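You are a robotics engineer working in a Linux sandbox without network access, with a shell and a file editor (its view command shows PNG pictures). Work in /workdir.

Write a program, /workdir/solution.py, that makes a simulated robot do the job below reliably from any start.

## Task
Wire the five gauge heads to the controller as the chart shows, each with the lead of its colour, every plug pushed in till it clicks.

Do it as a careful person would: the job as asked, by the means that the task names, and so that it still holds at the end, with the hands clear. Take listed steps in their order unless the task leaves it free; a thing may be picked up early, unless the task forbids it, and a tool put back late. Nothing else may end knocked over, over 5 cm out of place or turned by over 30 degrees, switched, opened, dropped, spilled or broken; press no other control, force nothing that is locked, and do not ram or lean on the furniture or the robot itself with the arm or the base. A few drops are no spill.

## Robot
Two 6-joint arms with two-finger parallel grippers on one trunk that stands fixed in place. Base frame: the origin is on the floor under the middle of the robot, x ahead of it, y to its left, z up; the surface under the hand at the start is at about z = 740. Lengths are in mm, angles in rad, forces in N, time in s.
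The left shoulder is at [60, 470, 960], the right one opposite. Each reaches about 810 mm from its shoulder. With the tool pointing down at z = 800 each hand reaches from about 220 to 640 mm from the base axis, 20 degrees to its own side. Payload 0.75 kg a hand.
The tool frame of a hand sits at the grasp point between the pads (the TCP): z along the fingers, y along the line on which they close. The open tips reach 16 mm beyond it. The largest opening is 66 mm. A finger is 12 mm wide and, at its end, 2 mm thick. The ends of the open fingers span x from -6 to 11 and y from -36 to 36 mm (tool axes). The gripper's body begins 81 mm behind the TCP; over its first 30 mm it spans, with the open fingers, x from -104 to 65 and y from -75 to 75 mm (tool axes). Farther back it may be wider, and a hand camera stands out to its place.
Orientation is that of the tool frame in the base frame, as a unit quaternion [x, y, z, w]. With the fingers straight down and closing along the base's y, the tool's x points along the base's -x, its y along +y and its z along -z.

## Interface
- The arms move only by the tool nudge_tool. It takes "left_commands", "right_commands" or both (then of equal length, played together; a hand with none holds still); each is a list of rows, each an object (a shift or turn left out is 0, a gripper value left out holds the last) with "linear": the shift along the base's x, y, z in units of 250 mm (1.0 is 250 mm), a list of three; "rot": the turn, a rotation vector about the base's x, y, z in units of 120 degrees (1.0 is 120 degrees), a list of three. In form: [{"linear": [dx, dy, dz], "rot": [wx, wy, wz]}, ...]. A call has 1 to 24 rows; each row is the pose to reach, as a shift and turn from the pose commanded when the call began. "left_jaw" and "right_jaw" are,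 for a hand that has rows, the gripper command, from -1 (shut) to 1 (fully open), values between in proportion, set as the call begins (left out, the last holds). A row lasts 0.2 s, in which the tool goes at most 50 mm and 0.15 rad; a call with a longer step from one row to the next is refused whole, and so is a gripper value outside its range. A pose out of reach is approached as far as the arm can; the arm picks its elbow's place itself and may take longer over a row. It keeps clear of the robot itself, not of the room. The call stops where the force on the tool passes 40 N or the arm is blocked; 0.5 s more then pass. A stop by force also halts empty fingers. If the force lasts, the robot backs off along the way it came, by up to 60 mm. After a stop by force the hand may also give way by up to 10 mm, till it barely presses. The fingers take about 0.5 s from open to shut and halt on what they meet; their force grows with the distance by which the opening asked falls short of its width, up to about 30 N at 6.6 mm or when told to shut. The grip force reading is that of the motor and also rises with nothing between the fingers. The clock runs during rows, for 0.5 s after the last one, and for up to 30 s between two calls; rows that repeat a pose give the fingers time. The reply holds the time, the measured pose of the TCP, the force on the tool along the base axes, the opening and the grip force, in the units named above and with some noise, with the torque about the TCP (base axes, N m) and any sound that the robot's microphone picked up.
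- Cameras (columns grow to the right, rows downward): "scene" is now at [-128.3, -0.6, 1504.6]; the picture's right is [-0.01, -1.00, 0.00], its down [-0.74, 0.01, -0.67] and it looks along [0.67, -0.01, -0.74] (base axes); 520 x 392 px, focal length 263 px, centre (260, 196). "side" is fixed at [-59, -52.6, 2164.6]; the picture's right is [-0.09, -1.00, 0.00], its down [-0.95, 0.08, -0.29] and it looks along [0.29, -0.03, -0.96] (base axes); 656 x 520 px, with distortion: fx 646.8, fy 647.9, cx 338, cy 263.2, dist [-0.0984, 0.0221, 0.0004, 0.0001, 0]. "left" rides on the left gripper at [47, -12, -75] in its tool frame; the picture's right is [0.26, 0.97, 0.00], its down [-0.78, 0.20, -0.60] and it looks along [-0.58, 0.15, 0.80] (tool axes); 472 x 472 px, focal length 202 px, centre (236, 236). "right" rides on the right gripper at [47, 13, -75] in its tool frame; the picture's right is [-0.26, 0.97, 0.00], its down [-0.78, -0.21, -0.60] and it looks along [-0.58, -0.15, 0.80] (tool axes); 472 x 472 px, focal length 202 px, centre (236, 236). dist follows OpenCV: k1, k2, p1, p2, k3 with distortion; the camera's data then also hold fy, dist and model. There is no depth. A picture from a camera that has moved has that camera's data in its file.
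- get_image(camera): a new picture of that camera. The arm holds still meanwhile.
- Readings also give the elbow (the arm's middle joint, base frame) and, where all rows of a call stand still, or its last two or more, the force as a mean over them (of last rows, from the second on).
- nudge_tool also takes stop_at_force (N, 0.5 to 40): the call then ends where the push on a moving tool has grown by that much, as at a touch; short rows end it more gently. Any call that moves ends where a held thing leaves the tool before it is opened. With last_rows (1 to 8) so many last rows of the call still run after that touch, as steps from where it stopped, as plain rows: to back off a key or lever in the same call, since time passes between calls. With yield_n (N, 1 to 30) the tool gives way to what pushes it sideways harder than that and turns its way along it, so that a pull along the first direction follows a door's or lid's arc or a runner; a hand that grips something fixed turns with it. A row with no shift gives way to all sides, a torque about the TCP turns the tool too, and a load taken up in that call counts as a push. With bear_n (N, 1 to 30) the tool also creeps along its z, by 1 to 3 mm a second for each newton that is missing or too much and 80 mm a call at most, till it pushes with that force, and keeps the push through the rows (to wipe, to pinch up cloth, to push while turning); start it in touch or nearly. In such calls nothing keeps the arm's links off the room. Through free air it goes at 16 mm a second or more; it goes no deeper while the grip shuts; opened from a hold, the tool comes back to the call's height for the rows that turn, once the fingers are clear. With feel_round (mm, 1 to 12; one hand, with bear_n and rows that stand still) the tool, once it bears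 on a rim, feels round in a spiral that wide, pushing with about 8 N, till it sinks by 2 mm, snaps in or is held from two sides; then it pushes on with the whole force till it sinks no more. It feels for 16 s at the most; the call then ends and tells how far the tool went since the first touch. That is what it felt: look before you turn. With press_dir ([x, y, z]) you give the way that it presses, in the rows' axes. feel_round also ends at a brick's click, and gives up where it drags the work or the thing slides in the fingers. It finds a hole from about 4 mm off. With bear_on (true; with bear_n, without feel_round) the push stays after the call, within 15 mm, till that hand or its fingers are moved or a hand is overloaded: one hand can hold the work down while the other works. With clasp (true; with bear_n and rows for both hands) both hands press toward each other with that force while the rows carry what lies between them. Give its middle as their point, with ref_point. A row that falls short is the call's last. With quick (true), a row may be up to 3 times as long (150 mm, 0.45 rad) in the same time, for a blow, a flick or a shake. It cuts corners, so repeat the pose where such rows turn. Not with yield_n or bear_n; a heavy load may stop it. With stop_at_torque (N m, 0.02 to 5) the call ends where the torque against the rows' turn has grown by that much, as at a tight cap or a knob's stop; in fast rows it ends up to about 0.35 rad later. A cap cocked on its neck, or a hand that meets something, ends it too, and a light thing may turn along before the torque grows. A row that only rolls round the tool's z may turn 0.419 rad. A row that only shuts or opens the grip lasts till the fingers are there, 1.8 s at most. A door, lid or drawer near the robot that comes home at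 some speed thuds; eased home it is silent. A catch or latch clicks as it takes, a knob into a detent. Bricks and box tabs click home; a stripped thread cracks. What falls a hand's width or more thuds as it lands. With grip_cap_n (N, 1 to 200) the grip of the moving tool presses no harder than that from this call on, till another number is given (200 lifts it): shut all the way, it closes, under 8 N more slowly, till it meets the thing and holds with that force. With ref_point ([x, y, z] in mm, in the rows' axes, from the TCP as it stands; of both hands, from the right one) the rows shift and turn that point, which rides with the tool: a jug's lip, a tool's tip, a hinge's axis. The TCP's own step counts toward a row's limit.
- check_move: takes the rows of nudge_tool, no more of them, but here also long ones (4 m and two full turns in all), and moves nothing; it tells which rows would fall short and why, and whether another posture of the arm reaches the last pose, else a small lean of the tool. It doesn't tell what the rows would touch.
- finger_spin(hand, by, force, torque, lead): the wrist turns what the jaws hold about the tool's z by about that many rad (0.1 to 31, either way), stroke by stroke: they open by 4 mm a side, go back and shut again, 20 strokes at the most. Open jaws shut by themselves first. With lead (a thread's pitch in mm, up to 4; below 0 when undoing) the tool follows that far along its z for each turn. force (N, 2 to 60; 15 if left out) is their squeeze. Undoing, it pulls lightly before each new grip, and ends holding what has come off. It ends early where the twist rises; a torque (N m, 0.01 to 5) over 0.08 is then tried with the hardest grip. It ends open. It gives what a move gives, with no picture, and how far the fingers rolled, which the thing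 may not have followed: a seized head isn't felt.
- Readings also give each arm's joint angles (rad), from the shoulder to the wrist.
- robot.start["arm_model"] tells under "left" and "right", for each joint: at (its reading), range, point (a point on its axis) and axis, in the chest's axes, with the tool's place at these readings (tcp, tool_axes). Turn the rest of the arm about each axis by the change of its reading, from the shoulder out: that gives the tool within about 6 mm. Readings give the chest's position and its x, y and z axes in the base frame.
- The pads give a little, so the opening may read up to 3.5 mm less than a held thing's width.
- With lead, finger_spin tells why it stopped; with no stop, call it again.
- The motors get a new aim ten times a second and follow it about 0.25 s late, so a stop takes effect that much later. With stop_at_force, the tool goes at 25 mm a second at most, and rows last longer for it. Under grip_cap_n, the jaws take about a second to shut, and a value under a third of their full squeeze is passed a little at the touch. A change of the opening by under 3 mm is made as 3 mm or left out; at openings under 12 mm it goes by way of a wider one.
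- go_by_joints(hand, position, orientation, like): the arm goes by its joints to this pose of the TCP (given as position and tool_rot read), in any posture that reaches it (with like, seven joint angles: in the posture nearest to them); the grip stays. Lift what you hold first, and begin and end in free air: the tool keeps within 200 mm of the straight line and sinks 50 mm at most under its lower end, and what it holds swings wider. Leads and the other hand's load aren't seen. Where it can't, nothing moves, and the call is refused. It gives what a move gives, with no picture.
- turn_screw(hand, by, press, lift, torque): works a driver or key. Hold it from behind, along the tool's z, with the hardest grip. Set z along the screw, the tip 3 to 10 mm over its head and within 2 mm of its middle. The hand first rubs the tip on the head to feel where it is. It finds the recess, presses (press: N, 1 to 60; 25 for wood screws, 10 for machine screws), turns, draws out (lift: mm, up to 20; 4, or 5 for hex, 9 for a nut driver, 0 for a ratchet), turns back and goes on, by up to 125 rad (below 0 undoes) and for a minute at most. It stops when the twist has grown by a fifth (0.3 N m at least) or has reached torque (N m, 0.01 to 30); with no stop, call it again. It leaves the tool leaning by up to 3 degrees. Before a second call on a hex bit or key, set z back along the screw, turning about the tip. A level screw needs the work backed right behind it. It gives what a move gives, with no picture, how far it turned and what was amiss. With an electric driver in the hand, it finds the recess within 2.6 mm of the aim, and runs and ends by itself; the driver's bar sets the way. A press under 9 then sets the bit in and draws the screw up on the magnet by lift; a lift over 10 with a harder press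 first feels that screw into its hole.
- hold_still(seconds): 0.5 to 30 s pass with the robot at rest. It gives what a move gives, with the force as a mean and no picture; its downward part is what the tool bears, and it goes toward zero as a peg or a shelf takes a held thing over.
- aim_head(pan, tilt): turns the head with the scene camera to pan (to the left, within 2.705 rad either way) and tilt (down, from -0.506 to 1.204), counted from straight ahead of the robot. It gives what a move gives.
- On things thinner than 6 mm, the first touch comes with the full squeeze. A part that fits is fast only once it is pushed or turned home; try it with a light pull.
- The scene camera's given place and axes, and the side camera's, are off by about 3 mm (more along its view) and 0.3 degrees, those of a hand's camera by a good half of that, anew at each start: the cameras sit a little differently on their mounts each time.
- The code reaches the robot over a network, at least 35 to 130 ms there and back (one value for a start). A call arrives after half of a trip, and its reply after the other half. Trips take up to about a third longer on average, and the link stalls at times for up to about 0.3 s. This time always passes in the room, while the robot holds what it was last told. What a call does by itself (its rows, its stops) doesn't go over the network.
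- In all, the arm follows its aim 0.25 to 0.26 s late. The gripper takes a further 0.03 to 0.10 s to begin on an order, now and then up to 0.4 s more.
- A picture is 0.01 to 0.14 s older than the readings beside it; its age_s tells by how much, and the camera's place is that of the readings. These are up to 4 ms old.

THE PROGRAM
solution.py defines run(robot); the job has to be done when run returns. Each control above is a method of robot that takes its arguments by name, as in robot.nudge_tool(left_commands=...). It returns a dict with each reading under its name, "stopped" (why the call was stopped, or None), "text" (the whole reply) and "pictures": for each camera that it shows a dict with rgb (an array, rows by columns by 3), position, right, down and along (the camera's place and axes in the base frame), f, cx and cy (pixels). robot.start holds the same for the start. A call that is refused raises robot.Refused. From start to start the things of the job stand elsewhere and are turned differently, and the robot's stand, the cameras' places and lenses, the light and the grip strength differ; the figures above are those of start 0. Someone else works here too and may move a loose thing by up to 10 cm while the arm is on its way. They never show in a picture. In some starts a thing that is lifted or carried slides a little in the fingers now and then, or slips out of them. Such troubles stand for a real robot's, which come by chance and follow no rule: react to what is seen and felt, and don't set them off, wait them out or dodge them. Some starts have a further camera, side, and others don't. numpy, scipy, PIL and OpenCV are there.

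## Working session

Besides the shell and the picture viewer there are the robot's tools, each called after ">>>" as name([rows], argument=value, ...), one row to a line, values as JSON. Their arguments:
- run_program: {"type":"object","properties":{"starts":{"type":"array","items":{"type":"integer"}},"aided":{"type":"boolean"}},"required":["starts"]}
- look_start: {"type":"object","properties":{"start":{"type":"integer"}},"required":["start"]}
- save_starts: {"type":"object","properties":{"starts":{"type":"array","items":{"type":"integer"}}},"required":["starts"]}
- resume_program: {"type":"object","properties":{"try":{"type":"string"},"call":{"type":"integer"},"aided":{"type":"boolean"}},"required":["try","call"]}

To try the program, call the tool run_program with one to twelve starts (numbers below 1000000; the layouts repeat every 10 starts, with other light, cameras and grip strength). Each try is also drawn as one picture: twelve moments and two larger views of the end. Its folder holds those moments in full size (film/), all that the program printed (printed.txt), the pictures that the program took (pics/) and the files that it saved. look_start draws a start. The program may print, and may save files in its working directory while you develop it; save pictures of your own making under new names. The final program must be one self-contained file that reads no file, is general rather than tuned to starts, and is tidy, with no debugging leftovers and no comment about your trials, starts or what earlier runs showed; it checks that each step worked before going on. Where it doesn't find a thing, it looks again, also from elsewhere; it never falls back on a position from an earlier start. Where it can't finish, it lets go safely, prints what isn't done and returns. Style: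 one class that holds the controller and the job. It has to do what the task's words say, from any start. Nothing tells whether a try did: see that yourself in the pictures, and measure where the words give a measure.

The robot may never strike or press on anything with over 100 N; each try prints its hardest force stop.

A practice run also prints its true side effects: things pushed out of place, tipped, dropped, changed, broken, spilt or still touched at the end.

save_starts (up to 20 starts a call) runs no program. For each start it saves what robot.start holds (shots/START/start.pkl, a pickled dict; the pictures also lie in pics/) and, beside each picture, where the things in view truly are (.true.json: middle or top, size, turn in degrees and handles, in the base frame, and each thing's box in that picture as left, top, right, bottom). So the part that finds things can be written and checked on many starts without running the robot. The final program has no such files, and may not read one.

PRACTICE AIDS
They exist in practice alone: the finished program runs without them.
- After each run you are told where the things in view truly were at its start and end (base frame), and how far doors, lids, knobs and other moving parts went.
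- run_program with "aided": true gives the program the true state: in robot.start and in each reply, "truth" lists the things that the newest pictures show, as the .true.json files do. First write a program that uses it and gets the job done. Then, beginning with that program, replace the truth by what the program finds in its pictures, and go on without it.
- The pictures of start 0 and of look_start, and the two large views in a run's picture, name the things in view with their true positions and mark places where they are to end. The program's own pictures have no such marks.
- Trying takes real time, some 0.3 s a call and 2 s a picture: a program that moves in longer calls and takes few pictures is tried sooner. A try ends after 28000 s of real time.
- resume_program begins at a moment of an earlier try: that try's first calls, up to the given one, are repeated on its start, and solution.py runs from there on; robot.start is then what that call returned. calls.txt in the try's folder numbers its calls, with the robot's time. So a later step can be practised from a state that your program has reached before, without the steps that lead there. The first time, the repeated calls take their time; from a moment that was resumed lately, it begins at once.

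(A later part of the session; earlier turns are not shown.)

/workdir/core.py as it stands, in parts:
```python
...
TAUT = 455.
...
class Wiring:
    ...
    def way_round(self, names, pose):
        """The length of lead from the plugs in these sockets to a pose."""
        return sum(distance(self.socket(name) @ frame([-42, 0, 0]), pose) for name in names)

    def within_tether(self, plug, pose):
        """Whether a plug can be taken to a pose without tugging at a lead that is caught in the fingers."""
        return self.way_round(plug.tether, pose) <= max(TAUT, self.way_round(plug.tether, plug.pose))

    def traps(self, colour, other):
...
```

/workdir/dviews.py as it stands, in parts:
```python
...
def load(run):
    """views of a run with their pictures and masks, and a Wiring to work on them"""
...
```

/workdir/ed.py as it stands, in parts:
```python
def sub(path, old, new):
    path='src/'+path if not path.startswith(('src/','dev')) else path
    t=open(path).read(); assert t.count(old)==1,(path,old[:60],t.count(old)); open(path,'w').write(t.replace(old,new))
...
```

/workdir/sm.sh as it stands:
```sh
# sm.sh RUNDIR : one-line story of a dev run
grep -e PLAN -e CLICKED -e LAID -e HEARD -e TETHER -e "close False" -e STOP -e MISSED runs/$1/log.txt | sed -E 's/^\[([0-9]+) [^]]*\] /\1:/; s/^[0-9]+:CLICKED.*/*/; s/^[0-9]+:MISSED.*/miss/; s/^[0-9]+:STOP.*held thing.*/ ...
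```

```bash
cd /workdir && for f in $(grep -l TETHER runs/03[2-7]*/log.txt); do r=$(basename $(dirname $f)); echo "== $r"; bash sm.sh $r | cut -c1-1100; done; ls -d runs/03[2-7]* | wc -l
```

```text
== 036_start21188
85:wE(293,-321,-95)m >(280,-440) 107:wE(281,-443,-93)d 108:bB(304,195,85)d 108:gD(356,-216,-98)m >(340,-600) 131:gCH5(373,-51,87)d 136:yC(419,324,90)m >(420,520) 159:yCH1(430,-26,-91)d l7 163:rA(471,210,82)d l-14 164:yCH1(430,-26,-91)d l7 * 207:yC(420,492,76)d * 255:rA(464,228,73)d l-14 * 301:rCH2(353,-233,-100)d * 348:gCH5(371,-19,86)d S >(400,0) 375:gCH5(398,0,85)d 388:HEARD pop * 420:gD(364,-573,-85)d * 470:bB(303,195,81)d * 516:bCH4(249,-250,-91)d l-14 * 593:wE(280,-444,-93)d * 672:wCH3(263,94,83)d l7 >(340,80) 696:wCH3(338,72,70)d * 918:rA(444,190,35)m a-3 929:TETHER red ['CH4', 'B'] 933:HEARD pop >(380,220) 1077:rA(378,216,73)d 1090:TETHER red ['CH4', 'B'] * 1265:rCH2(504,-5,22)m a-122 1277:HEARD pop >(440,0) 1291:rCH2(478,-107,-28)m l7 a-22 S 1309:HEARD pop, thud >(421,-107) 1320:rCH2(439,-127,-12)d 1328:rCH2(439,-128,-15)m a-82 1351:rCH2(437,-131,-14)d 1357:rCH2(436,-129,-16)m 1380:rCH2(456,-135,-15)d a-3 1385:rCH2(455,-135,-15)m l7 notseen 1406:rCH2(456,-137,-13)d a-3 1412:rCH2(455,-135,-15)m l7 a-3 notseen 1426:HEARD pop >(360,-180) 1435:rCH2(368,-185,-51)d a-3 1440:rCH2(36
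== 036_start22198
82:wE(293,-321,-95)m >(280,-440) 106:wE(278,-444,-92)d 107:bB(304,195,85)d 107:gD(356,-214,-96)m >(340,-600) 130:gCH5(372,-49,88)d 135:yC(418,322,90)m >(420,520) 161:yCH1(429,-25,-91)d l7 165:rA(470,209,82)d l-14 166:yCH1(429,-25,-91)d l7 * 211:yC(418,511,93)d * 259:rA(410,209,53)d 264:rA(410,208,54)d l14 >(400,280) 289:rA(400,281,84)d * 336:rCH2(355,-233,-100)d S * 418:gCH5(354,-7,96)d 431:TETHER green ['A', 'CH2'] >(400,-60) 445:gCH5(400,-61,84)d * 492:gD(341,-604,-91)d * 544:bB(303,195,84)d * 589:bCH4(246,-250,-91)d l-14 * 639:wE(277,-445,-92)d * 682:wCH3(261,114,92)d l7 * 
== 037_start35228
93:wE(293,-320,-95)m >(280,-440) 115:wE(280,-444,-93)d 116:bB(304,195,85)d 116:gD(356,-216,-97)m >(340,-600) 139:gCH5(372,-51,87)d 144:yC(419,323,91)m >(420,520) 167:yCH1(429,-27,-90)d 171:rA(470,210,83)d l-14 172:yCH1(429,-27,-90)d * 215:yC(420,490,77)d * 263:gCH5(372,-50,83)d * 311:gD(343,-603,-92)d * 361:rA(442,233,75)d S S S miss * 438:rCH2(266,-211,-94)d * 488:bB(299,196,80)d * 532:bCH4(240,-242,-93)d l-14 * 583:wE(278,-444,-80)d * 666:wCH3(261,97,90)d l7 672:wCH3(261,107,91)m l7 683:TETHER white ['CH1', 'C'] >(360,100) 694:wCH3(359,102,63)d S S S * miss 
== 037_start36238
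93:wE(293,-320,-95)m >(280,-440) 115:wE(283,-443,-92)d 116:bB(303,194,84)d 116:gD(356,-216,-96)m >(340,-600) 139:gCH5(373,-52,89)d 144:yC(419,322,90)m >(420,520) 167:yCH1(430,-26,-91)d l7 171:rA(470,207,83)d l-14 172:yCH1(430,-26,-91)d l7 S S * 218:yC(423,506,89)d * 265:gCH5(373,-52,87)d * 314:gD(342,-607,-90)d * 362:rA(382,161,71)d * 441:rCH2(291,-210,-98)d S 455:TETHER red ['CH5', 'D'] 467:HEARD pop S S S * 503:bB(302,196,79)d * 548:bCH4(245,-249,-92)d l-14 * 594:wE(282,-444,-90)d * 639:wCH3(256,110,90)d l7 * 721:gD(473,-258,37)d l-21 * 
== 037_start37248
82:wE(293,-320,-95)m >(280,-440) 107:wE(279,-442,-93)d 108:bB(304,195,85)d 108:gD(356,-213,-97)m >(340,-600) 134:gCH5(374,-49,88)d 139:yC(419,323,91)m >(420,520) 162:yCH1(429,-26,-91)d l7 166:rA(470,209,82)d l-14 167:yCH1(429,-26,-91)d l7 S * 210:yC(420,492,75)d * 260:gCH5(373,-48,81)d * 303:gD(337,-606,-99)d S S * 357:rA(459,222,73)d l-7 a-3 * 401:rCH2(267,-209,-92)d * 450:bB(302,195,80)d * 493:bCH4(243,-244,-92)d l-14 * 573:wE(277,-444,-81)d * 653:wCH3(261,99,90)d l7 664:TETHER white ['CH1', 'C'] * 
38
```

```bash
cd /workdir && cat > retries.py <<'E'
# retries.py RUN... : per socket, how often a hand's camera stood at the close pre-insertion place (from the pictures' data)
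import sys,glob,json,os,numpy as np
S={'A':310,'B':240,'C':170,'CH1':84,'CH2':42,'CH3':0,'CH4':-42,'CH5':-84,'D':-170,'E':-240}
RY={0:-110,7:-110,3:-160,6:-10,9:40}
CAM={'left':([47,-12,-75],[[.26,.97,0],[-.78,.2,-.6],[-.58,.15,.8]]),'right':([47,13,-75],[[-.26,.97,0],[-.78,-.21,-.6],[-.58,-.15,.8]])}
for r in sys.argv[1:]:
    ry=RY.get(int(r.split('start')[1])%10,-60); out=[]
    for f in sorted(glob.glob(f'runs/{r}/pics/*.json'),key=lambda f:int(os.path.basename(f).split('_')[0])):
        n,c=os.path.basename(f)[:-5].split('_')[:2]
        if c not in CAM: continue
        d=json.load(open(f)); R=np.array([d['right'],d['down'],d['along']]).T@np.array(CAM[c][1]); p=np.array(d['position'])-R@CAM[c][0]
        if p[2]<822 and 425<p[0]<475 and R[0,2]>.15 and abs(R[1,1])>.97:
            k=min(S,key=lambda k:abs(S[k]+ry-p[1]))
            if abs(S[k]+ry-p[1])<18: out.append(f'{k}@{n}')
    print(r,len(out),' '.join(out))
E
python retries.py $(ls runs | grep ^038)
```

```text
038_start300 11 CH1@047 CH5@253 D@298 CH1@359 C@434 A@487 CH2@537 E@613 CH3@667 B@720 CH4@766
038_start301 11 CH1@024 CH1@232 C@281 CH5@331 D@375 A@447 CH2@493 B@598 CH4@644 E@696 CH3@741
038_start302 9 CH1@024 CH1@190 C@238 D@338 A@414 CH2@466 CH3@520 E@564 B@612
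038_start303 11 C@024 CH1@253 C@298 A@348 CH2@394 D@445 CH5@494 E@541 CH3@588 B@645 CH4@690
038_start304 12 CH1@024 CH2@047 CH5@206 D@253 CH1@306 C@356 A@409 CH2@457 B@509 CH4@557 E@605 CH3@652
038_start305 11 CH1@024 CH1@206 C@258 CH5@310 D@354 A@408 CH2@457 CH3@633 E@675 B@725 CH4@769
038_start306 12 CH2@024 CH3@047 CH5@206 D@253 CH1@338 C@381 CH2@438 A@483 E@535 CH3@612 B@660 CH4@707
038_start307 11 CH1@043 C@172 CH1@247 CH5@303 D@348 A@398 CH2@455 E@512 CH3@563 B@613 CH4@660
038_start308 12 CH1@024 CH2@047 CH1@210 C@307 CH5@361 D@408 A@456 CH2@502 B@552 CH4@598 E@647 CH3@694
038_start309 12 CH3@021 CH4@043 CH1@173 C@224 CH5@275 D@319 CH2@372 A@419 E@467 CH3@513 B@563 CH4@611
```

```bash
cd /workdir && cp -r src tmp/src_038 && cat > tmp/e.py <<'E'
from ed import *
sub('src/30_plan.py','''        """Whether a plug can be taken to a pose without tugging at a lead that is caught in the fingers."""
        return self.way_round(plug.tether, pose) <= max(TAUT, self.way_round(plug.tether, plug.pose))
''','''        """Whether taking a plug to a pose uses at most half the slack to either side of a lead pinched with it."""
        if not plug.tether:
            return True
        stretch = max(1.03, (1 + TAUT / self.way_round(plug.tether, plug.pose)) / 2)
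        return all(self.way_round([name], pose) <= stretch * self.way_round([name], plug.pose) for name in plug.tether)
''')
E
cat ed.py; PYTHONPATH=. python tmp/e.py; diff -r src tmp/src_038; grep -n tether src/25_table.py; python build.py dev.py && awk 'length>120' core.py
```

```text
def sub(path, old, new):
    path='src/'+path if not path.startswith(('src/','dev')) else path
    t=open(path).read(); assert t.count(old)==1,(path,old[:60],t.count(old)); open(path,'w').write(t.replace(old,new))
def cut(path, start, end, new):
    path='src/'+path if not path.startswith(('src/','dev')) else path
    t=open(path).read(); a=t.index(start); b=t.index(end,a) if end else len(t); open(path,'w').write(t[:a]+new+t[b:])
diff -r src/30_plan.py tmp/src_038/30_plan.py
169,173c169,170
<         """Whether taking a plug to a pose uses at most half the slack to either side of a lead pinched with it."""
<         if not plug.tether:
<             return True
<         stretch = max(1.03, (1 + TAUT / self.way_round(plug.tether, plug.pose)) / 2)
<         return all(self.way_round([name], pose) <= stretch * self.way_round([name], plug.pose) for name in plug.tether)
---
>         """Whether a plug can be taken to a pose without tugging at a lead that is caught in the fingers."""
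>         return self.way_round(plug.tether, pose) <= max(TAUT, self.way_round(plug.tether, plug.pose))
60:                                             fresh=True, examined=False, seen_from=view.pose[:3, 3], tether=[]))
94:            plug.fresh, plug.tether = False, []
```

>>> run_program(starts=[36238,45258,46268,47278,48288,49298,50318,51328,52338,53348], aided=true)

```text
start 36238: the program ran to its end; ended at 1272 s after 938 calls; force stops 1, the hardest at 40 N; side effects: none; picture: runs/039_start36238/film.png
truly, at the start (base frame, mm): red gauge lead middle [415.0, -61.0, 748.0]; red gauge plug middle [470.0, 206.0, 747.0], turned -1.0 degrees; red gauge plug middle [336.0, -326.0, 749.0], turned 166.0 degrees; blue gauge lead middle [264.0, -78.0, 744.0]; blue gauge plug middle [306.0, 194.0, 747.0], turned -6.0 degrees; blue gauge plug middle [254.0, -351.0, 747.0], turned -175.0 degrees; yellow gauge lead middle [424.0, 50.0, 743.0]; yellow gauge plug middle [420.0, 325.0, 747.0], turned 0.0 degrees; yellow gauge plug middle [426.0, -224.0, 747.0], turned 174.0 degrees; green gauge lead middle [356.0, 55.0, 743.0]; green gauge plug middle [354.0, 332.0, 747.0], turned 0.0 degrees; green gauge plug middle [356.0, -222.0, 747.0], turned 179.0 degrees; white gauge lead middle [270.0, -54.0, 743.0]; white gauge plug middle [267.0, 218.0, 747.0], turned -5.0 degrees; white gauge plug middle [291.0, -325.0, 747.0], turned 175.0 degrees; wiring chart middle [744.0, 26.0, 873.0], turned -86.0 degrees
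truly, at the end (base frame, mm): red gauge lead middle [371.0, 116.0, 764.0]; red gauge plug middle [502.0, 250.0, 795.0], turned -90.0 degrees; red gauge plug middle [502.0, -18.0, 795.0], turned -90.0 degrees; blue gauge lead middle [373.0, 35.0, 764.0]; blue gauge plug middle [502.0, 180.0, 795.0], turned -90.0 degrees; blue gauge plug middle [502.0, -102.0, 795.0], turned -90.0 degrees; yellow gauge lead middle [398.0, -5.0, 800.0]; yellow gauge plug middle [502.0, 110.0, 796.0], turned -90.0 degrees; yellow gauge plug middle [502.0, 24.0, 795.0], turned -90.0 degrees; green gauge lead middle [363.0, -168.0, 768.0]; green gauge plug middle [502.0, -144.0, 795.0], turned -90.0 degrees; green gauge plug middle [502.0, -230.0, 795.0], turned -90.0 degrees; white gauge lead middle [366.0, -179.0, 769.0]; white gauge plug middle [503.0, -60.0, 795.0], turned -90.0 degrees; white gauge plug middle [502.0, -300.0, 795.0], turned -90.0 degrees; box file middle [756.0, 570.0, 920.0], turned -90.0 degrees
The chart could not be read.
The chart could not be read.
All ten plugs are home.

start 45258: the program ran to its end; ended at 1021 s after 795 calls; force stops 5, the hardest at 40 N; side effects: none; picture: runs/039_start45258/film.png
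truly, at the start (base frame, mm): red gauge lead middle [415.0, -61.0, 748.0]; red gauge plug middle [470.0, 206.0, 747.0], turned -1.0 degrees; red gauge plug middle [336.0, -326.0, 749.0], turned 166.0 degrees; blue gauge lead middle [264.0, -77.0, 744.0]; blue gauge plug middle [305.0, 194.0, 747.0], turned -6.0 degrees; blue gauge plug middle [255.0, -351.0, 747.0], turned -175.0 degrees; yellow gauge lead middle [424.0, 50.0, 743.0]; yellow gauge plug middle [420.0, 325.0, 747.0], turned 0.0 degrees; yellow gauge plug middle [426.0, -224.0, 747.0], turned 174.0 degrees; green gauge lead middle [356.0, 55.0, 743.0]; green gauge plug middle [354.0, 332.0, 747.0], turned 0.0 degrees; green gauge plug middle [356.0, -222.0, 747.0], turned 179.0 degrees; white gauge lead middle [270.0, -54.0, 743.0]; white gauge plug middle [267.0, 218.0, 747.0], turned -5.0 degrees; white gauge plug middle [291.0, -325.0, 747.0], turned 175.0 degrees; wiring chart middle [744.0, 26.0, 873.0], turned -86.0 degrees
truly, at the end (base frame, mm): red gauge lead middle [371.0, 116.0, 767.0]; red gauge plug middle [502.0, 250.0, 795.0], turned -90.0 degrees; red gauge plug middle [502.0, -18.0, 795.0], turned -90.0 degrees; blue gauge lead middle [373.0, 41.0, 766.0]; blue gauge plug middle [502.0, 180.0, 795.0], turned -89.0 degrees; blue gauge plug middle [502.0, -102.0, 795.0], turned -90.0 degrees; yellow gauge lead middle [376.0, 116.0, 765.0]; yellow gauge plug middle [502.0, 110.0, 795.0], turned -90.0 degrees; green gauge lead middle [363.0, -212.0, 765.0]; green gauge plug middle [502.0, -144.0, 795.0], turned -90.0 degrees; green gauge plug middle [502.0, -230.0, 795.0], turned -90.0 degrees; white gauge lead middle [366.0, -183.0, 768.0]; white gauge plug middle [503.0, -60.0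, 795.0], turned -90.0 degrees; white gauge plug middle [502.0, -300.0, 796.0], turned -90.0 degrees; box file middle [756.0, 570.0, 920.0], turned -90.0 degrees
All ten plugs are home.

start 46268: the program ran to its end; ended at 1121 s after 888 calls; force stops 2, the hardest at 40 N; side effects: none; picture: runs/039_start46268/film.png
truly, at the start (base frame, mm): red gauge lead middle [415.0, -61.0, 748.0]; red gauge plug middle [470.0, 206.0, 747.0], turned -1.0 degrees; red gauge plug middle [336.0, -326.0, 749.0], turned 166.0 degrees; blue gauge lead middle [264.0, -78.0, 744.0]; blue gauge plug middle [306.0, 194.0, 747.0], turned -6.0 degrees; blue gauge plug middle [254.0, -351.0, 747.0], turned -175.0 degrees; yellow gauge lead middle [424.0, 50.0, 743.0]; yellow gauge plug middle [420.0, 325.0, 747.0], turned 0.0 degrees; yellow gauge plug middle [426.0, -224.0, 747.0], turned 174.0 degrees; green gauge lead middle [356.0, 55.0, 743.0]; green gauge plug middle [354.0, 332.0, 747.0], turned 0.0 degrees; green gauge plug middle [356.0, -222.0, 747.0], turned 179.0 degrees; white gauge lead middle [270.0, -54.0, 743.0]; white gauge plug middle [267.0, 218.0, 747.0], turned -5.0 degrees; white gauge plug middle [291.0, -325.0, 747.0], turned 175.0 degrees; wiring chart middle [744.0, 26.0, 873.0], turned -86.0 degrees
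truly, at the end (base frame, mm): red gauge lead middle [372.0, 119.0, 764.0]; red gauge plug middle [503.0, 250.0, 795.0], turned -90.0 degrees; red gauge plug middle [502.0, -18.0, 795.0], turned -90.0 degrees; blue gauge lead middle [373.0, 41.0, 765.0]; blue gauge plug middle [502.0, 180.0, 795.0], turned -89.0 degrees; blue gauge plug middle [503.0, -102.0, 795.0], turned -90.0 degrees; yellow gauge lead middle [412.0, 134.0, 757.0]; yellow gauge plug middle [502.0, 110.0, 795.0], turned -90.0 degrees; yellow gauge plug middle [502.0, 24.0, 795.0], turned -90.0 degrees; green gauge lead middle [360.0, -179.0, 764.0]; green gauge plug middle [502.0, -144.0, 795.0], turned -90.0 degrees; green gauge plug middle [502.0, -230.0, 795.0], turned -90.0 degrees; white gauge lead middle [366.0, -183.0, 768.0]; white gauge plug middle [502.0, -60.0, 795.0], turned -90.0 degrees; white gauge plug middle [502.0, -300.0, 795.0], turned -90.0 degrees; box file middle [756.0, 570.0, 920.0], turned -90.0 degrees
All ten plugs are home.

start 47278: the program ran to its end; ended at 1092 s after 850 calls; force stops 6, the hardest at 40 N; side effects: none; picture: runs/039_start47278/film.png
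truly, at the start (base frame, mm): red gauge lead middle [415.0, -61.0, 748.0]; red gauge plug middle [470.0, 206.0, 747.0], turned -1.0 degrees; red gauge plug middle [336.0, -326.0, 749.0], turned 166.0 degrees; blue gauge lead middle [264.0, -77.0, 744.0]; blue gauge plug middle [305.0, 194.0, 747.0], turned -6.0 degrees; blue gauge plug middle [255.0, -351.0, 747.0], turned -175.0 degrees; yellow gauge lead middle [424.0, 50.0, 743.0]; yellow gauge plug middle [420.0, 325.0, 747.0], turned 0.0 degrees; yellow gauge plug middle [426.0, -224.0, 747.0], turned 174.0 degrees; green gauge lead middle [356.0, 55.0, 743.0]; green gauge plug middle [354.0, 332.0, 747.0], turned 0.0 degrees; green gauge plug middle [356.0, -222.0, 747.0], turned 179.0 degrees; white gauge lead middle [270.0, -54.0, 743.0]; white gauge plug middle [267.0, 218.0, 747.0], turned -5.0 degrees; white gauge plug middle [291.0, -325.0, 747.0], turned 175.0 degrees; wiring chart middle [744.0, 26.0, 873.0], turned -86.0 degrees
truly, at the end (base frame, mm): red gauge lead middle [372.0, 118.0, 764.0]; red gauge plug middle [502.0, 250.0, 795.0], turned -89.0 degrees; red gauge plug middle [502.0, -18.0, 795.0], turned -90.0 degrees; blue gauge lead middle [373.0, 41.0, 766.0]; blue gauge plug middle [502.0, 180.0, 795.0], turned -90.0 degrees; blue gauge plug middle [502.0, -102.0, 795.0], turned -91.0 degrees; yellow gauge lead middle [417.0, 128.0, 758.0]; yellow gauge plug middle [502.0, 109.0, 795.0], turned -88.0 degrees; yellow gauge plug middle [502.0, 24.0, 795.0], turned -90.0 degrees; green gauge lead middle [361.0, -193.0, 763.0]; green gauge plug middle [502.0, -144.0, 795.0], turned -90.0 degrees; green gauge plug middle [502.0, -230.0, 795.0], turned -90.0 degrees; white gauge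 lead middle [367.0, -184.0, 768.0]; white gauge plug middle [503.0, -60.0, 795.0], turned -90.0 degrees; white gauge plug middle [502.0, -300.0, 795.0], turned -90.0 degrees; box file middle [756.0, 570.0, 920.0], turned -90.0 degrees
All ten plugs are home.

start 48288: the program ran to its end; ended at 1149 s after 915 calls; force stops 3, the hardest at 40 N; side effects: none; picture: runs/039_start48288/film.png
truly, at the start (base frame, mm): red gauge lead middle [415.0, -61.0, 748.0]; red gauge plug middle [470.0, 206.0, 747.0], turned -1.0 degrees; red gauge plug middle [336.0, -326.0, 749.0], turned 166.0 degrees; blue gauge lead middle [264.0, -78.0, 744.0]; blue gauge plug middle [306.0, 194.0, 747.0], turned -6.0 degrees; blue gauge plug middle [254.0, -351.0, 747.0], turned -175.0 degrees; yellow gauge lead middle [424.0, 50.0, 743.0]; yellow gauge plug middle [420.0, 325.0, 747.0], turned 0.0 degrees; yellow gauge plug middle [426.0, -224.0, 747.0], turned 174.0 degrees; green gauge lead middle [356.0, 55.0, 743.0]; green gauge plug middle [354.0, 332.0, 747.0], turned 0.0 degrees; green gauge plug middle [356.0, -222.0, 747.0], turned 179.0 degrees; white gauge lead middle [270.0, -54.0, 743.0]; white gauge plug middle [267.0, 218.0, 747.0], turned -5.0 degrees; white gauge plug middle [291.0, -325.0, 747.0], turned 175.0 degrees
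truly, at the end (base frame, mm): red gauge lead middle [372.0, 118.0, 764.0]; red gauge plug middle [502.0, 250.0, 795.0], turned -89.0 degrees; red gauge plug middle [502.0, -18.0, 795.0], turned -90.0 degrees; blue gauge lead middle [373.0, 41.0, 765.0]; blue gauge plug middle [502.0, 180.0, 795.0], turned -89.0 degrees; blue gauge plug middle [502.0, -102.0, 795.0], turned -90.0 degrees; yellow gauge lead middle [427.0, 131.0, 757.0]; yellow gauge plug middle [503.0, 110.0, 795.0], turned -90.0 degrees; yellow gauge plug middle [502.0, 24.0, 795.0], turned -90.0 degrees; green gauge lead middle [360.0, -179.0, 764.0]; green gauge plug middle [502.0, -144.0, 795.0], turned -91.0 degrees; green gauge plug middle [502.0, -230.0, 795.0], turned -90.0 degrees; white gauge lead middle [366.0, -182.0, 768.0]; white gauge plug middle [502.0, -60.0, 795.0], turned -91.0 degrees; white gauge plug middle [502.0, -300.0, 795.0], turned -90.0 degrees; box file middle [756.0, 570.0, 920.0], turned -90.0 degrees
All ten plugs are home.

start 49298: the program ran to its end; ended at 1021 s after 797 calls; force stops 3, the hardest at 40 N; side effects: none; picture: runs/039_start49298/film.png
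truly, at the start (base frame, mm): red gauge lead middle [415.0, -61.0, 748.0]; red gauge plug middle [470.0, 206.0, 747.0], turned -1.0 degrees; red gauge plug middle [336.0, -326.0, 749.0], turned 166.0 degrees; blue gauge lead middle [264.0, -78.0, 744.0]; blue gauge plug middle [306.0, 194.0, 747.0], turned -6.0 degrees; blue gauge plug middle [254.0, -351.0, 747.0], turned -175.0 degrees; yellow gauge lead middle [424.0, 50.0, 743.0]; yellow gauge plug middle [420.0, 325.0, 747.0], turned 0.0 degrees; yellow gauge plug middle [426.0, -224.0, 747.0], turned 174.0 degrees; green gauge lead middle [356.0, 55.0, 743.0]; green gauge plug middle [354.0, 332.0, 747.0], turned 0.0 degrees; green gauge plug middle [356.0, -222.0, 747.0], turned 179.0 degrees; white gauge lead middle [270.0, -54.0, 743.0]; white gauge plug middle [267.0, 218.0, 747.0], turned -5.0 degrees; white gauge plug middle [291.0, -325.0, 747.0], turned 175.0 degrees
truly, at the end (base frame, mm): red gauge lead middle [371.0, 117.0, 764.0]; red gauge plug middle [502.0, 250.0, 795.0], turned -89.0 degrees; red gauge plug middle [502.0, -18.0, 795.0], turned -90.0 degrees; blue gauge lead middle [374.0, 35.0, 765.0]; blue gauge plug middle [503.0, 180.0, 795.0], turned -90.0 degrees; blue gauge plug middle [502.0, -102.0, 795.0], turned -90.0 degrees; yellow gauge lead middle [390.0, -3.0, 797.0]; yellow gauge plug middle [502.0, 109.0, 796.0], turned -86.0 degrees; yellow gauge plug middle [502.0, 23.0, 795.0], turned -88.0 degrees; green gauge lead middle [365.0, -174.0, 768.0]; green gauge plug middle [502.0, -144.0, 795.0], turned -90.0 degrees; green gauge plug middle [502.0, -230.0, 795.0], turned -90.0 degrees; white gauge lead middle [367.0, -176.0, 767.0]; white gauge plug middle [502.0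, -60.0, 795.0], turned -91.0 degrees; white gauge plug middle [502.0, -300.0, 795.0], turned -90.0 degrees; box file middle [756.0, 570.0, 920.0], turned -90.0 degrees
All ten plugs are home.

start 50318: the program ran to its end; ended at 1103 s after 924 calls; force stops 20, the hardest at 40 N; side effects: none; picture: runs/039_start50318/film.png
truly, at the start (base frame, mm): red gauge lead middle [415.0, -61.0, 748.0]; red gauge plug middle [470.0, 206.0, 747.0], turned -1.0 degrees; red gauge plug middle [336.0, -326.0, 749.0], turned 166.0 degrees; blue gauge lead middle [264.0, -77.0, 744.0]; blue gauge plug middle [305.0, 194.0, 747.0], turned -6.0 degrees; blue gauge plug middle [255.0, -351.0, 747.0], turned -175.0 degrees; yellow gauge lead middle [424.0, 50.0, 743.0]; yellow gauge plug middle [420.0, 325.0, 747.0], turned 0.0 degrees; yellow gauge plug middle [426.0, -224.0, 747.0], turned 174.0 degrees; green gauge lead middle [356.0, 55.0, 743.0]; green gauge plug middle [354.0, 332.0, 747.0], turned 0.0 degrees; green gauge plug middle [356.0, -222.0, 747.0], turned 179.0 degrees; white gauge lead middle [270.0, -54.0, 743.0]; white gauge plug middle [267.0, 218.0, 747.0], turned -5.0 degrees; white gauge plug middle [291.0, -325.0, 747.0], turned 175.0 degrees
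truly, at the end (base frame, mm): red gauge lead middle [372.0, 118.0, 763.0]; red gauge plug middle [502.0, 250.0, 795.0], turned -90.0 degrees; red gauge plug middle [503.0, -18.0, 795.0], turned -90.0 degrees; blue gauge lead middle [373.0, 41.0, 765.0]; blue gauge plug middle [502.0, 180.0, 795.0], turned -89.0 degrees; blue gauge plug middle [503.0, -102.0, 795.0], turned -90.0 degrees; yellow gauge lead middle [426.0, 133.0, 757.0]; yellow gauge plug middle [502.0, 110.0, 795.0], turned -90.0 degrees; yellow gauge plug middle [503.0, 24.0, 795.0], turned -90.0 degrees; green gauge lead middle [384.0, -142.0, 792.0]; green gauge plug middle [502.0, -144.0, 795.0], turned -90.0 degrees; green gauge plug middle [502.0, -230.0, 795.0], turned -90.0 degrees; white gauge lead middle [369.0, -164.0, 771.0]; white gauge plug middle [503.0, -60.0, 795.0], turned -90.0 degrees; white gauge plug middle [502.0, -300.0, 795.0], turned -90.0 degrees; box file middle [756.0, 570.0, 920.0], turned -90.0 degrees
All ten plugs are home.

start 51328: the program ran to its end; ended at 912 s after 693 calls; force stops 2, the hardest at 40 N; side effects: none; picture: runs/039_start51328/film.png
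truly, at the start (base frame, mm): red gauge lead middle [415.0, -61.0, 748.0]; red gauge plug middle [470.0, 206.0, 747.0], turned -1.0 degrees; red gauge plug middle [336.0, -326.0, 749.0], turned 166.0 degrees; blue gauge lead middle [264.0, -77.0, 744.0]; blue gauge plug middle [305.0, 194.0, 747.0], turned -6.0 degrees; blue gauge plug middle [255.0, -351.0, 747.0], turned -175.0 degrees; yellow gauge lead middle [424.0, 50.0, 743.0]; yellow gauge plug middle [420.0, 325.0, 747.0], turned 0.0 degrees; yellow gauge plug middle [426.0, -224.0, 747.0], turned 174.0 degrees; green gauge lead middle [356.0, 55.0, 743.0]; green gauge plug middle [354.0, 332.0, 747.0], turned 0.0 degrees; green gauge plug middle [356.0, -222.0, 747.0], turned 179.0 degrees; white gauge lead middle [270.0, -54.0, 743.0]; white gauge plug middle [267.0, 218.0, 747.0], turned -5.0 degrees; white gauge plug middle [291.0, -325.0, 747.0], turned 175.0 degrees; wiring chart middle [744.0, 26.0, 873.0], turned -86.0 degrees
truly, at the end (base frame, mm): red gauge lead middle [371.0, 116.0, 765.0]; red gauge plug middle [502.0, 250.0, 795.0], turned -90.0 degrees; red gauge plug middle [502.0, -18.0, 795.0], turned -90.0 degrees; blue gauge lead middle [373.0, 41.0, 765.0]; blue gauge plug middle [502.0, 180.0, 795.0], turned -90.0 degrees; blue gauge plug middle [503.0, -102.0, 795.0], turned -90.0 degrees; yellow gauge lead middle [363.0, 82.0, 765.0]; yellow gauge plug middle [502.0, 110.0, 795.0], turned -91.0 degrees; yellow gauge plug middle [502.0, 24.0, 795.0], turned -90.0 degrees; green gauge lead middle [361.0, -187.0, 764.0]; green gauge plug middle [502.0, -144.0, 795.0], turned -90.0 degrees; green gauge plug middle [503.0, -230.0, 795.0], turned -90.0 degrees; white gauge lead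 middle [367.0, -182.0, 768.0]; white gauge plug middle [502.0, -60.0, 795.0], turned -91.0 degrees; white gauge plug middle [502.0, -300.0, 795.0], turned -90.0 degrees; box file middle [756.0, 570.0, 920.0], turned -90.0 degrees
All ten plugs are home.

start 52338: the program ran to its end; ended at 1109 s after 818 calls; force stops 5, the hardest at 40 N; side effects: none; picture: runs/039_start52338/film.png
truly, at the start (base frame, mm): red gauge lead middle [415.0, -61.0, 748.0]; red gauge plug middle [470.0, 206.0, 747.0], turned -1.0 degrees; red gauge plug middle [336.0, -326.0, 749.0], turned 166.0 degrees; blue gauge lead middle [264.0, -78.0, 744.0]; blue gauge plug middle [306.0, 194.0, 747.0], turned -6.0 degrees; blue gauge plug middle [254.0, -351.0, 747.0], turned -175.0 degrees; yellow gauge lead middle [424.0, 50.0, 743.0]; yellow gauge plug middle [420.0, 325.0, 747.0], turned 0.0 degrees; yellow gauge plug middle [426.0, -224.0, 747.0], turned 174.0 degrees; green gauge lead middle [356.0, 55.0, 743.0]; green gauge plug middle [354.0, 332.0, 747.0], turned 0.0 degrees; green gauge plug middle [356.0, -222.0, 747.0], turned 179.0 degrees; white gauge lead middle [270.0, -54.0, 743.0]; white gauge plug middle [267.0, 218.0, 747.0], turned -5.0 degrees; white gauge plug middle [291.0, -325.0, 747.0], turned 175.0 degrees; wiring chart middle [744.0, 26.0, 873.0], turned -86.0 degrees
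truly, at the end (base frame, mm): red gauge lead middle [380.0, 109.0, 760.0]; red gauge plug middle [503.0, 250.0, 795.0], turned -90.0 degrees; red gauge plug middle [502.0, -18.0, 795.0], turned -90.0 degrees; blue gauge lead middle [373.0, 41.0, 765.0]; blue gauge plug middle [502.0, 180.0, 795.0], turned -89.0 degrees; blue gauge plug middle [502.0, -102.0, 795.0], turned -90.0 degrees; yellow gauge lead middle [382.0, 122.0, 761.0]; yellow gauge plug middle [502.0, 110.0, 794.0], turned -90.0 degrees; yellow gauge plug middle [502.0, 24.0, 795.0], turned -90.0 degrees; green gauge lead middle [452.0, -107.0, 776.0]; green gauge plug middle [502.0, -144.0, 795.0], turned -91.0 degrees; green gauge plug middle [502.0, -230.0, 795.0], turned -90.0 degrees; white gauge lead middle [367.0, -182.0, 765.0]; white gauge plug middle [502.0, -60.0, 795.0], turned -91.0 degrees; white gauge plug middle [502.0, -300.0, 795.0], turned -90.0 degrees; box file middle [756.0, 570.0, 920.0], turned -90.0 degrees
All ten plugs are home.

start 53348: the program ran to its end; ended at 920 s after 744 calls; force stops 4, the hardest at 40 N; side effects: none; picture: runs/039_start53348/film.png
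truly, at the start (base frame, mm): red gauge lead middle [415.0, -61.0, 748.0]; red gauge plug middle [470.0, 206.0, 747.0], turned -1.0 degrees; red gauge plug middle [336.0, -326.0, 749.0], turned 166.0 degrees; blue gauge lead middle [264.0, -78.0, 744.0]; blue gauge plug middle [306.0, 194.0, 747.0], turned -6.0 degrees; blue gauge plug middle [254.0, -351.0, 747.0], turned -175.0 degrees; yellow gauge lead middle [424.0, 50.0, 743.0]; yellow gauge plug middle [420.0, 325.0, 747.0], turned 0.0 degrees; yellow gauge plug middle [426.0, -224.0, 747.0], turned 174.0 degrees; green gauge lead middle [356.0, 55.0, 743.0]; green gauge plug middle [354.0, 332.0, 747.0], turned 0.0 degrees; green gauge plug middle [356.0, -222.0, 747.0], turned 179.0 degrees; white gauge lead middle [270.0, -54.0, 743.0]; white gauge plug middle [267.0, 218.0, 747.0], turned -5.0 degrees; white gauge plug middle [291.0, -325.0, 747.0], turned 175.0 degrees; wiring chart middle [744.0, 26.0, 873.0], turned -86.0 degrees
truly, at the end (base frame, mm): red gauge lead middle [372.0, 116.0, 765.0]; red gauge plug middle [503.0, 250.0, 795.0], turned -90.0 degrees; red gauge plug middle [501.0, -18.0, 796.0], turned -90.0 degrees; blue gauge lead middle [373.0, 40.0, 765.0]; blue gauge plug middle [502.0, 180.0, 795.0], turned -90.0 degrees; blue gauge plug middle [502.0, -102.0, 795.0], turned -90.0 degrees; yellow gauge lead middle [426.0, 131.0, 757.0]; yellow gauge plug middle [502.0, 110.0, 795.0], turned -90.0 degrees; yellow gauge plug middle [502.0, 24.0, 795.0], turned -90.0 degrees; green gauge lead middle [360.0, -188.0, 763.0]; green gauge plug middle [502.0, -144.0, 795.0], turned -90.0 degrees; green gauge plug middle [502.0, -230.0, 795.0], turned -90.0 degrees; white gauge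 lead middle [367.0, -182.0, 767.0]; white gauge plug middle [502.0, -60.0, 795.0], turned -90.0 degrees; white gauge plug middle [502.0, -300.0, 795.0], turned -90.0 degrees; box file middle [756.0, 570.0, 920.0], turned -90.0 degrees
All ten plugs are home.
```

```bash
cd /workdir && cat src/22_chart.py; grep -iE "chart|RIG T|RIG F" runs/039_start36238/log.txt | cut -c1-220; echo; grep -iE "chart" runs/037_start36238/log.txt | cut -c1-220
```

```text
    # ---------------------------------------------------------------- the chart

    def find_chart(self, view):
        """The chart's place (x, y, yaw), by its dark boxes and bars on white paper."""
        marks = [(y, z, 1) for y in range(-200, 181, 20) for z in (84, 112, -92)]
        for row in CHART_ROWS:
            marks += [(y, row + z, 1) for y in (188, 176, -202, -214) for z in (-9, 9)]
            marks += [(y, row + z, .8) for y in (162, 120) for z in (-8, 8)]
            marks += [(y, row + z, .25) for y in (106, 85, 64, -64, -85, -106) for z in (-7, 7)]
            marks += [(y, row + z, 0) for y in (-118, -165, -190) for z in (-9, 0, 9)]
            marks += [(y, row + 17, .8) for y in range(-100, 101, 40)]
        marks = [(*turn('y', CHART_LEAN) @ [0, y, z], shade) for y, z, shade in marks]
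        places = grid(np.arange(600, 860, 8.), np.arange(-300, 300, 8.), np.radians(np.arange(-20, 21, 4.)))
        return self.search(view, marks, places, CHART_HEIGHT)

    def glyph(self, y, half, height):
        """The character that the rig's front has about y, above its socket, scaled to a height in mm."""
        left, right = (int((FRONT_LEFT - y + d) * FRONT_SCALE) for d in (-half, half))
        ink = self.ink[:int((FRONT_TOP - 6) * FRONT_SCALE), left:right]
        column, row, wide, high = cv2.boundingRect(ink)
        ink = np.pad(ink[row:row + high, column:column + wide], high // 8).astype(np.float32)
        return cv2.GaussianBlur(cv2.resize(ink, None, None, height / high, height / high, cv2.INTER_AREA), (0, 0), 1.2)

    def chart_evidence(self, view, place):
        """How well each row of the chart matches each colour, gauge and channel: 3 x 5 x 5, 0 where hidden."""
        chart = frame([*place[:2], CHART_HEIGHT], turn('ZY', np.degrees(place[2]), CHART_LEAN))
        grey = cv2.cvtColor(view.rgb, cv2.COLOR_RGB2GRAY).astype(np.float32)
        likes = [self.likeness(view.rgb, colour) for colour in COLOURS[:4]]
        letters = [-self.glyph(y, 12, 24.5) for y in GAUGES.values()]
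        digits = [self.glyph(y - 12.5, 5.5, 21.5) for y in CHANNELS.values()]
        evidence = np.zeros((3, 5, 5))
        for index, row in enumerate(CHART_ROWS):
            def pixels(y, wide, high):
                points = grid([0], y - np.arange(-wide, wide + 1), row - np.arange(-high, high + 1))
                return project(view, apply(chart, points)).reshape(2 * wide + 1, -1, 2).transpose(1, 0, 2).copy()

            bar = np.hstack([pixels(y, 20, 6) for y in (80, -80)])
            free = sample(view.free, bar) > 0
            if free.mean() > 0.4:
                shares = [sample(like, bar)[free].mean() for like in likes]
                evidence[0, index] = shares + [1 - max(shares)]
            for column, y, wide, glyphs in ((1, 141, 21, letters), (2, -178, 16, digits)):
                if sample(view.free, pixels(y, wide - 6, 13)).all():
                    cell = sample(grey, pixels(y, wide, 21))
                    evidence[column, index] = [cv2.matchTemplate(cell, glyph, cv2.TM_CCOEFF_NORMED).max()
                                               for glyph in glyphs]
        return evidence

    def read_chart(self, place):
        """Each colour's gauge and channel, read with the hands' cameras, or None if the chart can't be read."""
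        total, count = np.zeros((3, 5, 5)), np.zeros((3, 5, 5))
        for x, z, tilt, aside in ((320, 930, 0, 0), (370, 950, 15, 9), (370, 950, 15, -9), (430, 900, 10, 0)):
            for hand in sorted(HANDS, key=lambda hand: -SIDE[hand] * place[1]):
                y = SIDE[hand] * max(SIDE[hand] * place[1], 70)
                yaw = np.degrees(np.arctan2(place[1] - 15 - y, place[0] - x)) + aside
                view = self.look(hand) if self.travel(hand, tool_frame([x, y, z], yaw, tilt), 66) else None
                found = view and self.find_chart(view)
                evidence = np.zeros((3, 5, 5)) if found is None else self.chart_evidence(view, found)
                legible = evidence.max(2, keepdims=True) > 0.7
                if legible[1:].sum() < 3:
                    continue
                place, total, count = found, total + evidence * legible, count + legible
                scores = total / np.maximum(count, 1)
                picks = scores.argmax(2)
                if scores.max(2).min() > 0.7 and (np.sort(picks) == np.arange(5)).all():
                    return {COLOURS[colour]: (list(GAUGES)[gauge], list(CHANNELS)[channel])
                            for colour, gauge, channel in picks.T}
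        return None
[44 t57 r90] RIG True [514. -62.   0.] [515.83 -57.49 792.79   0.  ] sag [-0.08 -0.03  0.62 -0.38]
[47 t62 r97] chart view left [820.    66.     0.06] [0.29 0.57 0.83 0.88 0.91 0.5  0.51 0.54 0.52 0.55]
[59 t84 r126] chart view right [712.    40.     0.04] [0.86 0.85 0.77 0.74 0.8  0.   0.   0.   0.   0.  ]
[63 t92 r134] chart view left [719.    46.     0.04] [0.   0.   0.   0.   0.   0.87 0.91 0.87 0.84 0.85]
[67 t99 r142] chart view right [726.    42.     0.07] [0.   0.   0.   0.   0.   0.97 0.97 0.95 0.92 0.97]
[71 t107 r151] chart view left [718.    45.     0.06] [0.93 0.86 0.85 0.74 0.   0.   0.   0.   0.   0.  ]
[75 t114 r160] chart view right [726.    43.     0.07] [0.   0.   0.   0.   0.   0.95 0.96 0.94 0.91 0.96]
[75 t114 r160] CHART [717.    36.     0.07] None
[121 t174 r226] RIG True [514. -62.   0.] [515.59 -57.31 793.48   0.  ] sag [-0.2  -0.28  0.56 -0.32]
[124 t179 r233] chart view left [821.    66.     0.06] [0.3  0.54 0.8  0.88 0.9  0.51 0.49 0.54 0.52 0.54]
[136 t202 r259] chart view right [727.    43.     0.06] [0.9  0.89 0.81 0.81 0.91 0.   0.   0.   0.   0.  ]
[140 t210 r269] chart view left [719.    46.     0.05] [0.   0.   0.   0.   0.   0.88 0.9  0.87 0.85 0.85]
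[144 t218 r277] chart view right [709.    44.     0.07] [0.   0.   0.   0.   0.   0.93 0.93 0.93 0.91 0.95]
[148 t225 r287] chart view left [720.    45.     0.05] [0.93 0.88 0.85 0.82 0.   0.   0.   0.   0.   0.  ]
[152 t233 r297] chart view right [727.    43.     0.06] [0.   0.   0.   0.   0.   0.98 0.95 0.95 0.92 0.96]
[152 t233 r297] CHART [717.    36.     0.07] None
[198 t292 r366] RIG True [514. -62.   0.] [515.84 -57.09 793.13   0.  ] sag [-0.1  -0.29  0.51 -0.4 ]
[201 t297 r374] chart view left [719.    46.     0.04] [0.92 0.88 0.86 0.86 0.86 0.92 0.93 0.   0.   0.  ]
[209 t312 r390] chart view left [714.    45.     0.03] [0.9  0.86 0.86 0.84 0.88 0.   0.   0.   0.   0.  ]
[213 t320 r399] chart view right [727.    43.     0.07] [0.91 0.83 0.85 0.83 0.85 0.   0.   0.   0.   0.  ]
[217 t327 r408] chart view left [717.    47.     0.05] [0.   0.   0.   0.   0.   0.88 0.9  0.88 0.81 0.85]
[217 t327 r408] CHART [717.    36.     0.07] {'red': ('A', 'CH2'), 'blue': ('B', 'CH4'), 'yellow': ('C', 'CH1'), 'green': ('D', 'CH5'), 'white': ('E', 'CH3')}

[47 t63 r96] chart view left [718.    46.     0.04] [0.91 0.9  0.85 0.77 0.87 0.93 0.93 0.   0.   0.  ]
[55 t78 r116] chart view left [717.    45.     0.04] [0.91 0.85 0.86 0.82 0.87 0.   0.   0.   0.   0.  ]
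[59 t86 r126] chart view right [727.    42.     0.05] [0.92 0.86 0.84 0.85 0.84 0.   0.   0.   0.   0.  ]
[63 t93 r137] chart view left [720.    45.     0.05] [0.   0.   0.   0.   0.   0.87 0.91 0.88 0.83 0.85]
[63 t93 r137] CHART [717.    35.     0.07] {'red': ('A', 'CH2'), 'blue': ('B', 'CH4'), 'yellow': ('C', 'CH1'), 'green': ('D', 'CH5'), 'white': ('E', 'CH3')}
```

```bash
cd /workdir && for r in $(ls runs | grep ^039); do echo "== $r"; bash sm.sh $r | sed -E 's/^.*yCH1[^*]*yCH1//' | cut -c1-900; done; grep INSPECT runs/039_start53348/log.txt | cut -c1-170
```

```text
== 039_start36238
(428,-25,-90)d * 376:yC(418,489,77)d * 428:gCH5(371,-51,83)d * 474:gD(343,-599,-90)d * 524:rA(439,209,71)d * 566:rCH2(288,-209,-96)d >(320,-180) 588:rCH2(291,-193,-98)d a-3 S * 639:bB(302,195,81)d * 683:bCH4(245,-245,-92)d l-14 * 765:wE(276,-447,-85)d * 843:wCH3(260,98,91)d l7 * miss 
== 039_start45258
(425,-28,-91)d * 267:yC(420,494,77)d * 316:gCH5(379,-54,89)d * 359:gD(333,-608,-99)d * 408:rA(318,82,78)d a-3 * 464:rCH2(316,-201,-82)d S S * 515:bB(303,195,81)d miss miss S S S * 612:bCH4(250,-249,-92)d l-14 * 658:wE(280,-445,-90)d * 701:wCH3(262,116,92)d * miss 
== 039_start46268
(431,-26,-91)d l7 * 212:yC(421,509,91)d * 385:gCH5(373,-48,87)d miss miss miss S * 494:gD(341,-605,-89)d * 545:rA(438,92,127)m l-7 a-3 550:rA(437,93,127)m l-7 a-3 >(340,260) 579:rA(339,261,89)d * 621:rCH2(326,-212,-84)d S * 675:bB(303,197,79)d * 724:bCH4(248,-251,-91)d l-14 * 770:wE(279,-446,-89)d * 813:wCH3(261,113,92)d l7 * 
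== 039_start47278
(430,-26,-91)d l7 * 208:yC(419,508,90)d * 308:gCH5(372,-48,84)d * 352:gD(340,-607,-89)d * 405:rA(418,103,127)m 410:rA(418,103,129)d l7 * 504:rCH2(272,-196,-124)d l-7 512:rCH2(273,-196,-123)m a-142 >(300,-140) 538:rCH2(311,-147,-117)d l-7 a-3 552:rCH2(313,-162,-103)d S S S * 603:bB(304,196,81)d * 650:bCH4(243,-248,-92)d l-14 S S S miss * 728:wE(278,-445,-85)d * 775:wCH3(262,108,90)d l7 * 
== 039_start48288
(431,-25,-91)d l7 S * 210:yC(421,511,92)d * 382:gCH5(373,-48,87)d miss miss miss * 497:gD(340,-605,-88)d * 548:rA(441,96,134)m l-28 a-9 553:rA(440,95,134)m l-28 a-9 573:rA(432,106,123)m a10 578:rA(433,105,121)m a10 >(340,260) 607:rA(342,261,86)d * 650:rCH2(325,-211,-84)d S S * 702:bB(305,197,80)d * 750:bCH4(247,-251,-91)d l-14 * 797:wE(279,-444,-92)d * 841:wCH3(262,117,93)d * 
== 039_start49298
(430,-26,-90)d S * 211:yC(419,489,76)d * 264:gCH5(372,-50,84)d * 311:gD(341,-599,-88)d * 361:rA(442,226,66)d * 436:rCH2(286,-211,-98)d 449:TETHER red ['CH5', 'D'] >(360,-180) 463:rCH2(359,-190,-75)d S S * 519:bB(303,195,80)d * 562:bCH4(245,-245,-93)d l-14 * 639:wE(277,-445,-80)d * 721:wCH3(262,98,90)d l7 * 
== 039_start50318
(430,-26,-91)d l7 S S * 211:yC(419,510,92)d * 322:gCH5(372,-48,87)d * 365:gD(341,-611,-91)d * 413:rA(415,107,128)m 418:rA(415,107,129)d l7 * 463:rCH2(277,-216,-114)d S S S miss S S S miss S S S miss S miss S S S miss S S S miss >(340,-180) 626:rCH2(374,-169,-68)d 631:rCH2(373,-168,-68)d S S * 685:bB(293,199,76)d * 733:bCH4(241,-247,-92)d l-14 >(340,-260) 759:bCH4(341,-260,-89)d * 807:wE(279,-442,-80)d * 850:wCH3(261,107,90)d l7 * 
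== 039_start51328
(430,-26,-91)d l7 * 212:yC(418,492,75)d * 261:gCH5(371,-50,82)d * 305:gD(337,-608,-100)d * 356:rA(454,221,72)d l-7 * 399:rCH2(268,-214,-95)d >(320,-180) 418:rCH2(320,-182,-90)d S S * 467:bB(302,195,79)d * 514:bCH4(243,-244,-93)d l-14 * 566:wE(277,-442,-80)d * 616:wCH3(260,106,95)d a-3 * 
== 039_start52338
(430,-26,-90)d S S * 227:yC(417,506,93)d * 402:gCH5(372,-51,87)d S * 449:gD(340,-607,-88)d * 498:rA(425,112,122)m 503:rA(424,112,121)d * 547:rCH2(284,-204,-129)d l-14 S S * 599:bB(304,195,84)d * 649:bCH4(244,-248,-91)d l-14 * 696:wE(279,-446,-86)d * 740:wCH3(261,106,90)d l7 * 
== 039_start53348
(430,-26,-91)d l7 S S * 209:yC(421,510,92)d * 265:gCH5(373,-51,85)d * 307:gD(339,-605,-93)d * 360:rA(414,112,129)m 365:rA(415,112,129)m l7 >(380,260) 390:rA(384,257,87)d * 438:rCH2(343,-216,-84)d S * 489:bB(305,195,84)d * 532:bCH4(247,-251,-92)d l-14 miss * 599:wE(277,-447,-94)d * 647:wCH3(263,113,91)d S * miss 
[695 t870 r1571] INSPECT white E 0.2 q0.91 [(array([ 499.4, -300. ,  795. ]), 0.0, 90, [788.0, 802.0])]
[698 t872 r1574] INSPECT green D 0.4 q0.92 [(array([ 499.4, -230. ,  795. ]), 0.0, 91, [787.0, 802.0])]
[701 t874 r1577] INSPECT green CH5 0.3 q0.99 [(array([ 499.4, -144. ,  795. ]), 0.0, 90, [788.0, 802.0])]
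[704 t877 r1580] INSPECT blue CH4 0.2 q0.99 [(array([ 499.4, -102. ,  795. ]), 0.0, 90, [788.0, 802.0])]
[707 t879 r1583] INSPECT white CH3 0.3 q1.00 [(array([499.4, -60. , 795. ]), 0.0, 91, [787.0, 802.0])]
[710 t881 r1586] INSPECT red CH2 1.3 q0.92 [(array([498.4, -18. , 795. ]), 0.0, 90, [788.0, 802.0])]
[729 t902 r1610] INSPECT red CH2 0.7 q0.95 [(array([498.4, -18. , 796. ]), 0.0, 88, [788.0, 804.0])]
[733 t910 r1618] INSPECT yellow CH1 0.1 q1.00 [(array([499.4,  24. , 795. ]), 0.0, 90, [788.0, 802.0])]
[736 t912 r1621] INSPECT yellow C 0.6 q1.00 [(array([499.4, 110. , 795. ]), 0.0, 91, [787.0, 802.0])]
[739 t914 r1623] INSPECT blue B 0.4 q0.95 [(array([499.4, 180. , 795. ]), 0.0, 91, [787.0, 802.0])]
[742 t917 r1625] INSPECT red A 0.0 q0.95 [(array([500.4, 250. , 795. ]), 0.0, 90, [788.0, 802.0])]
```

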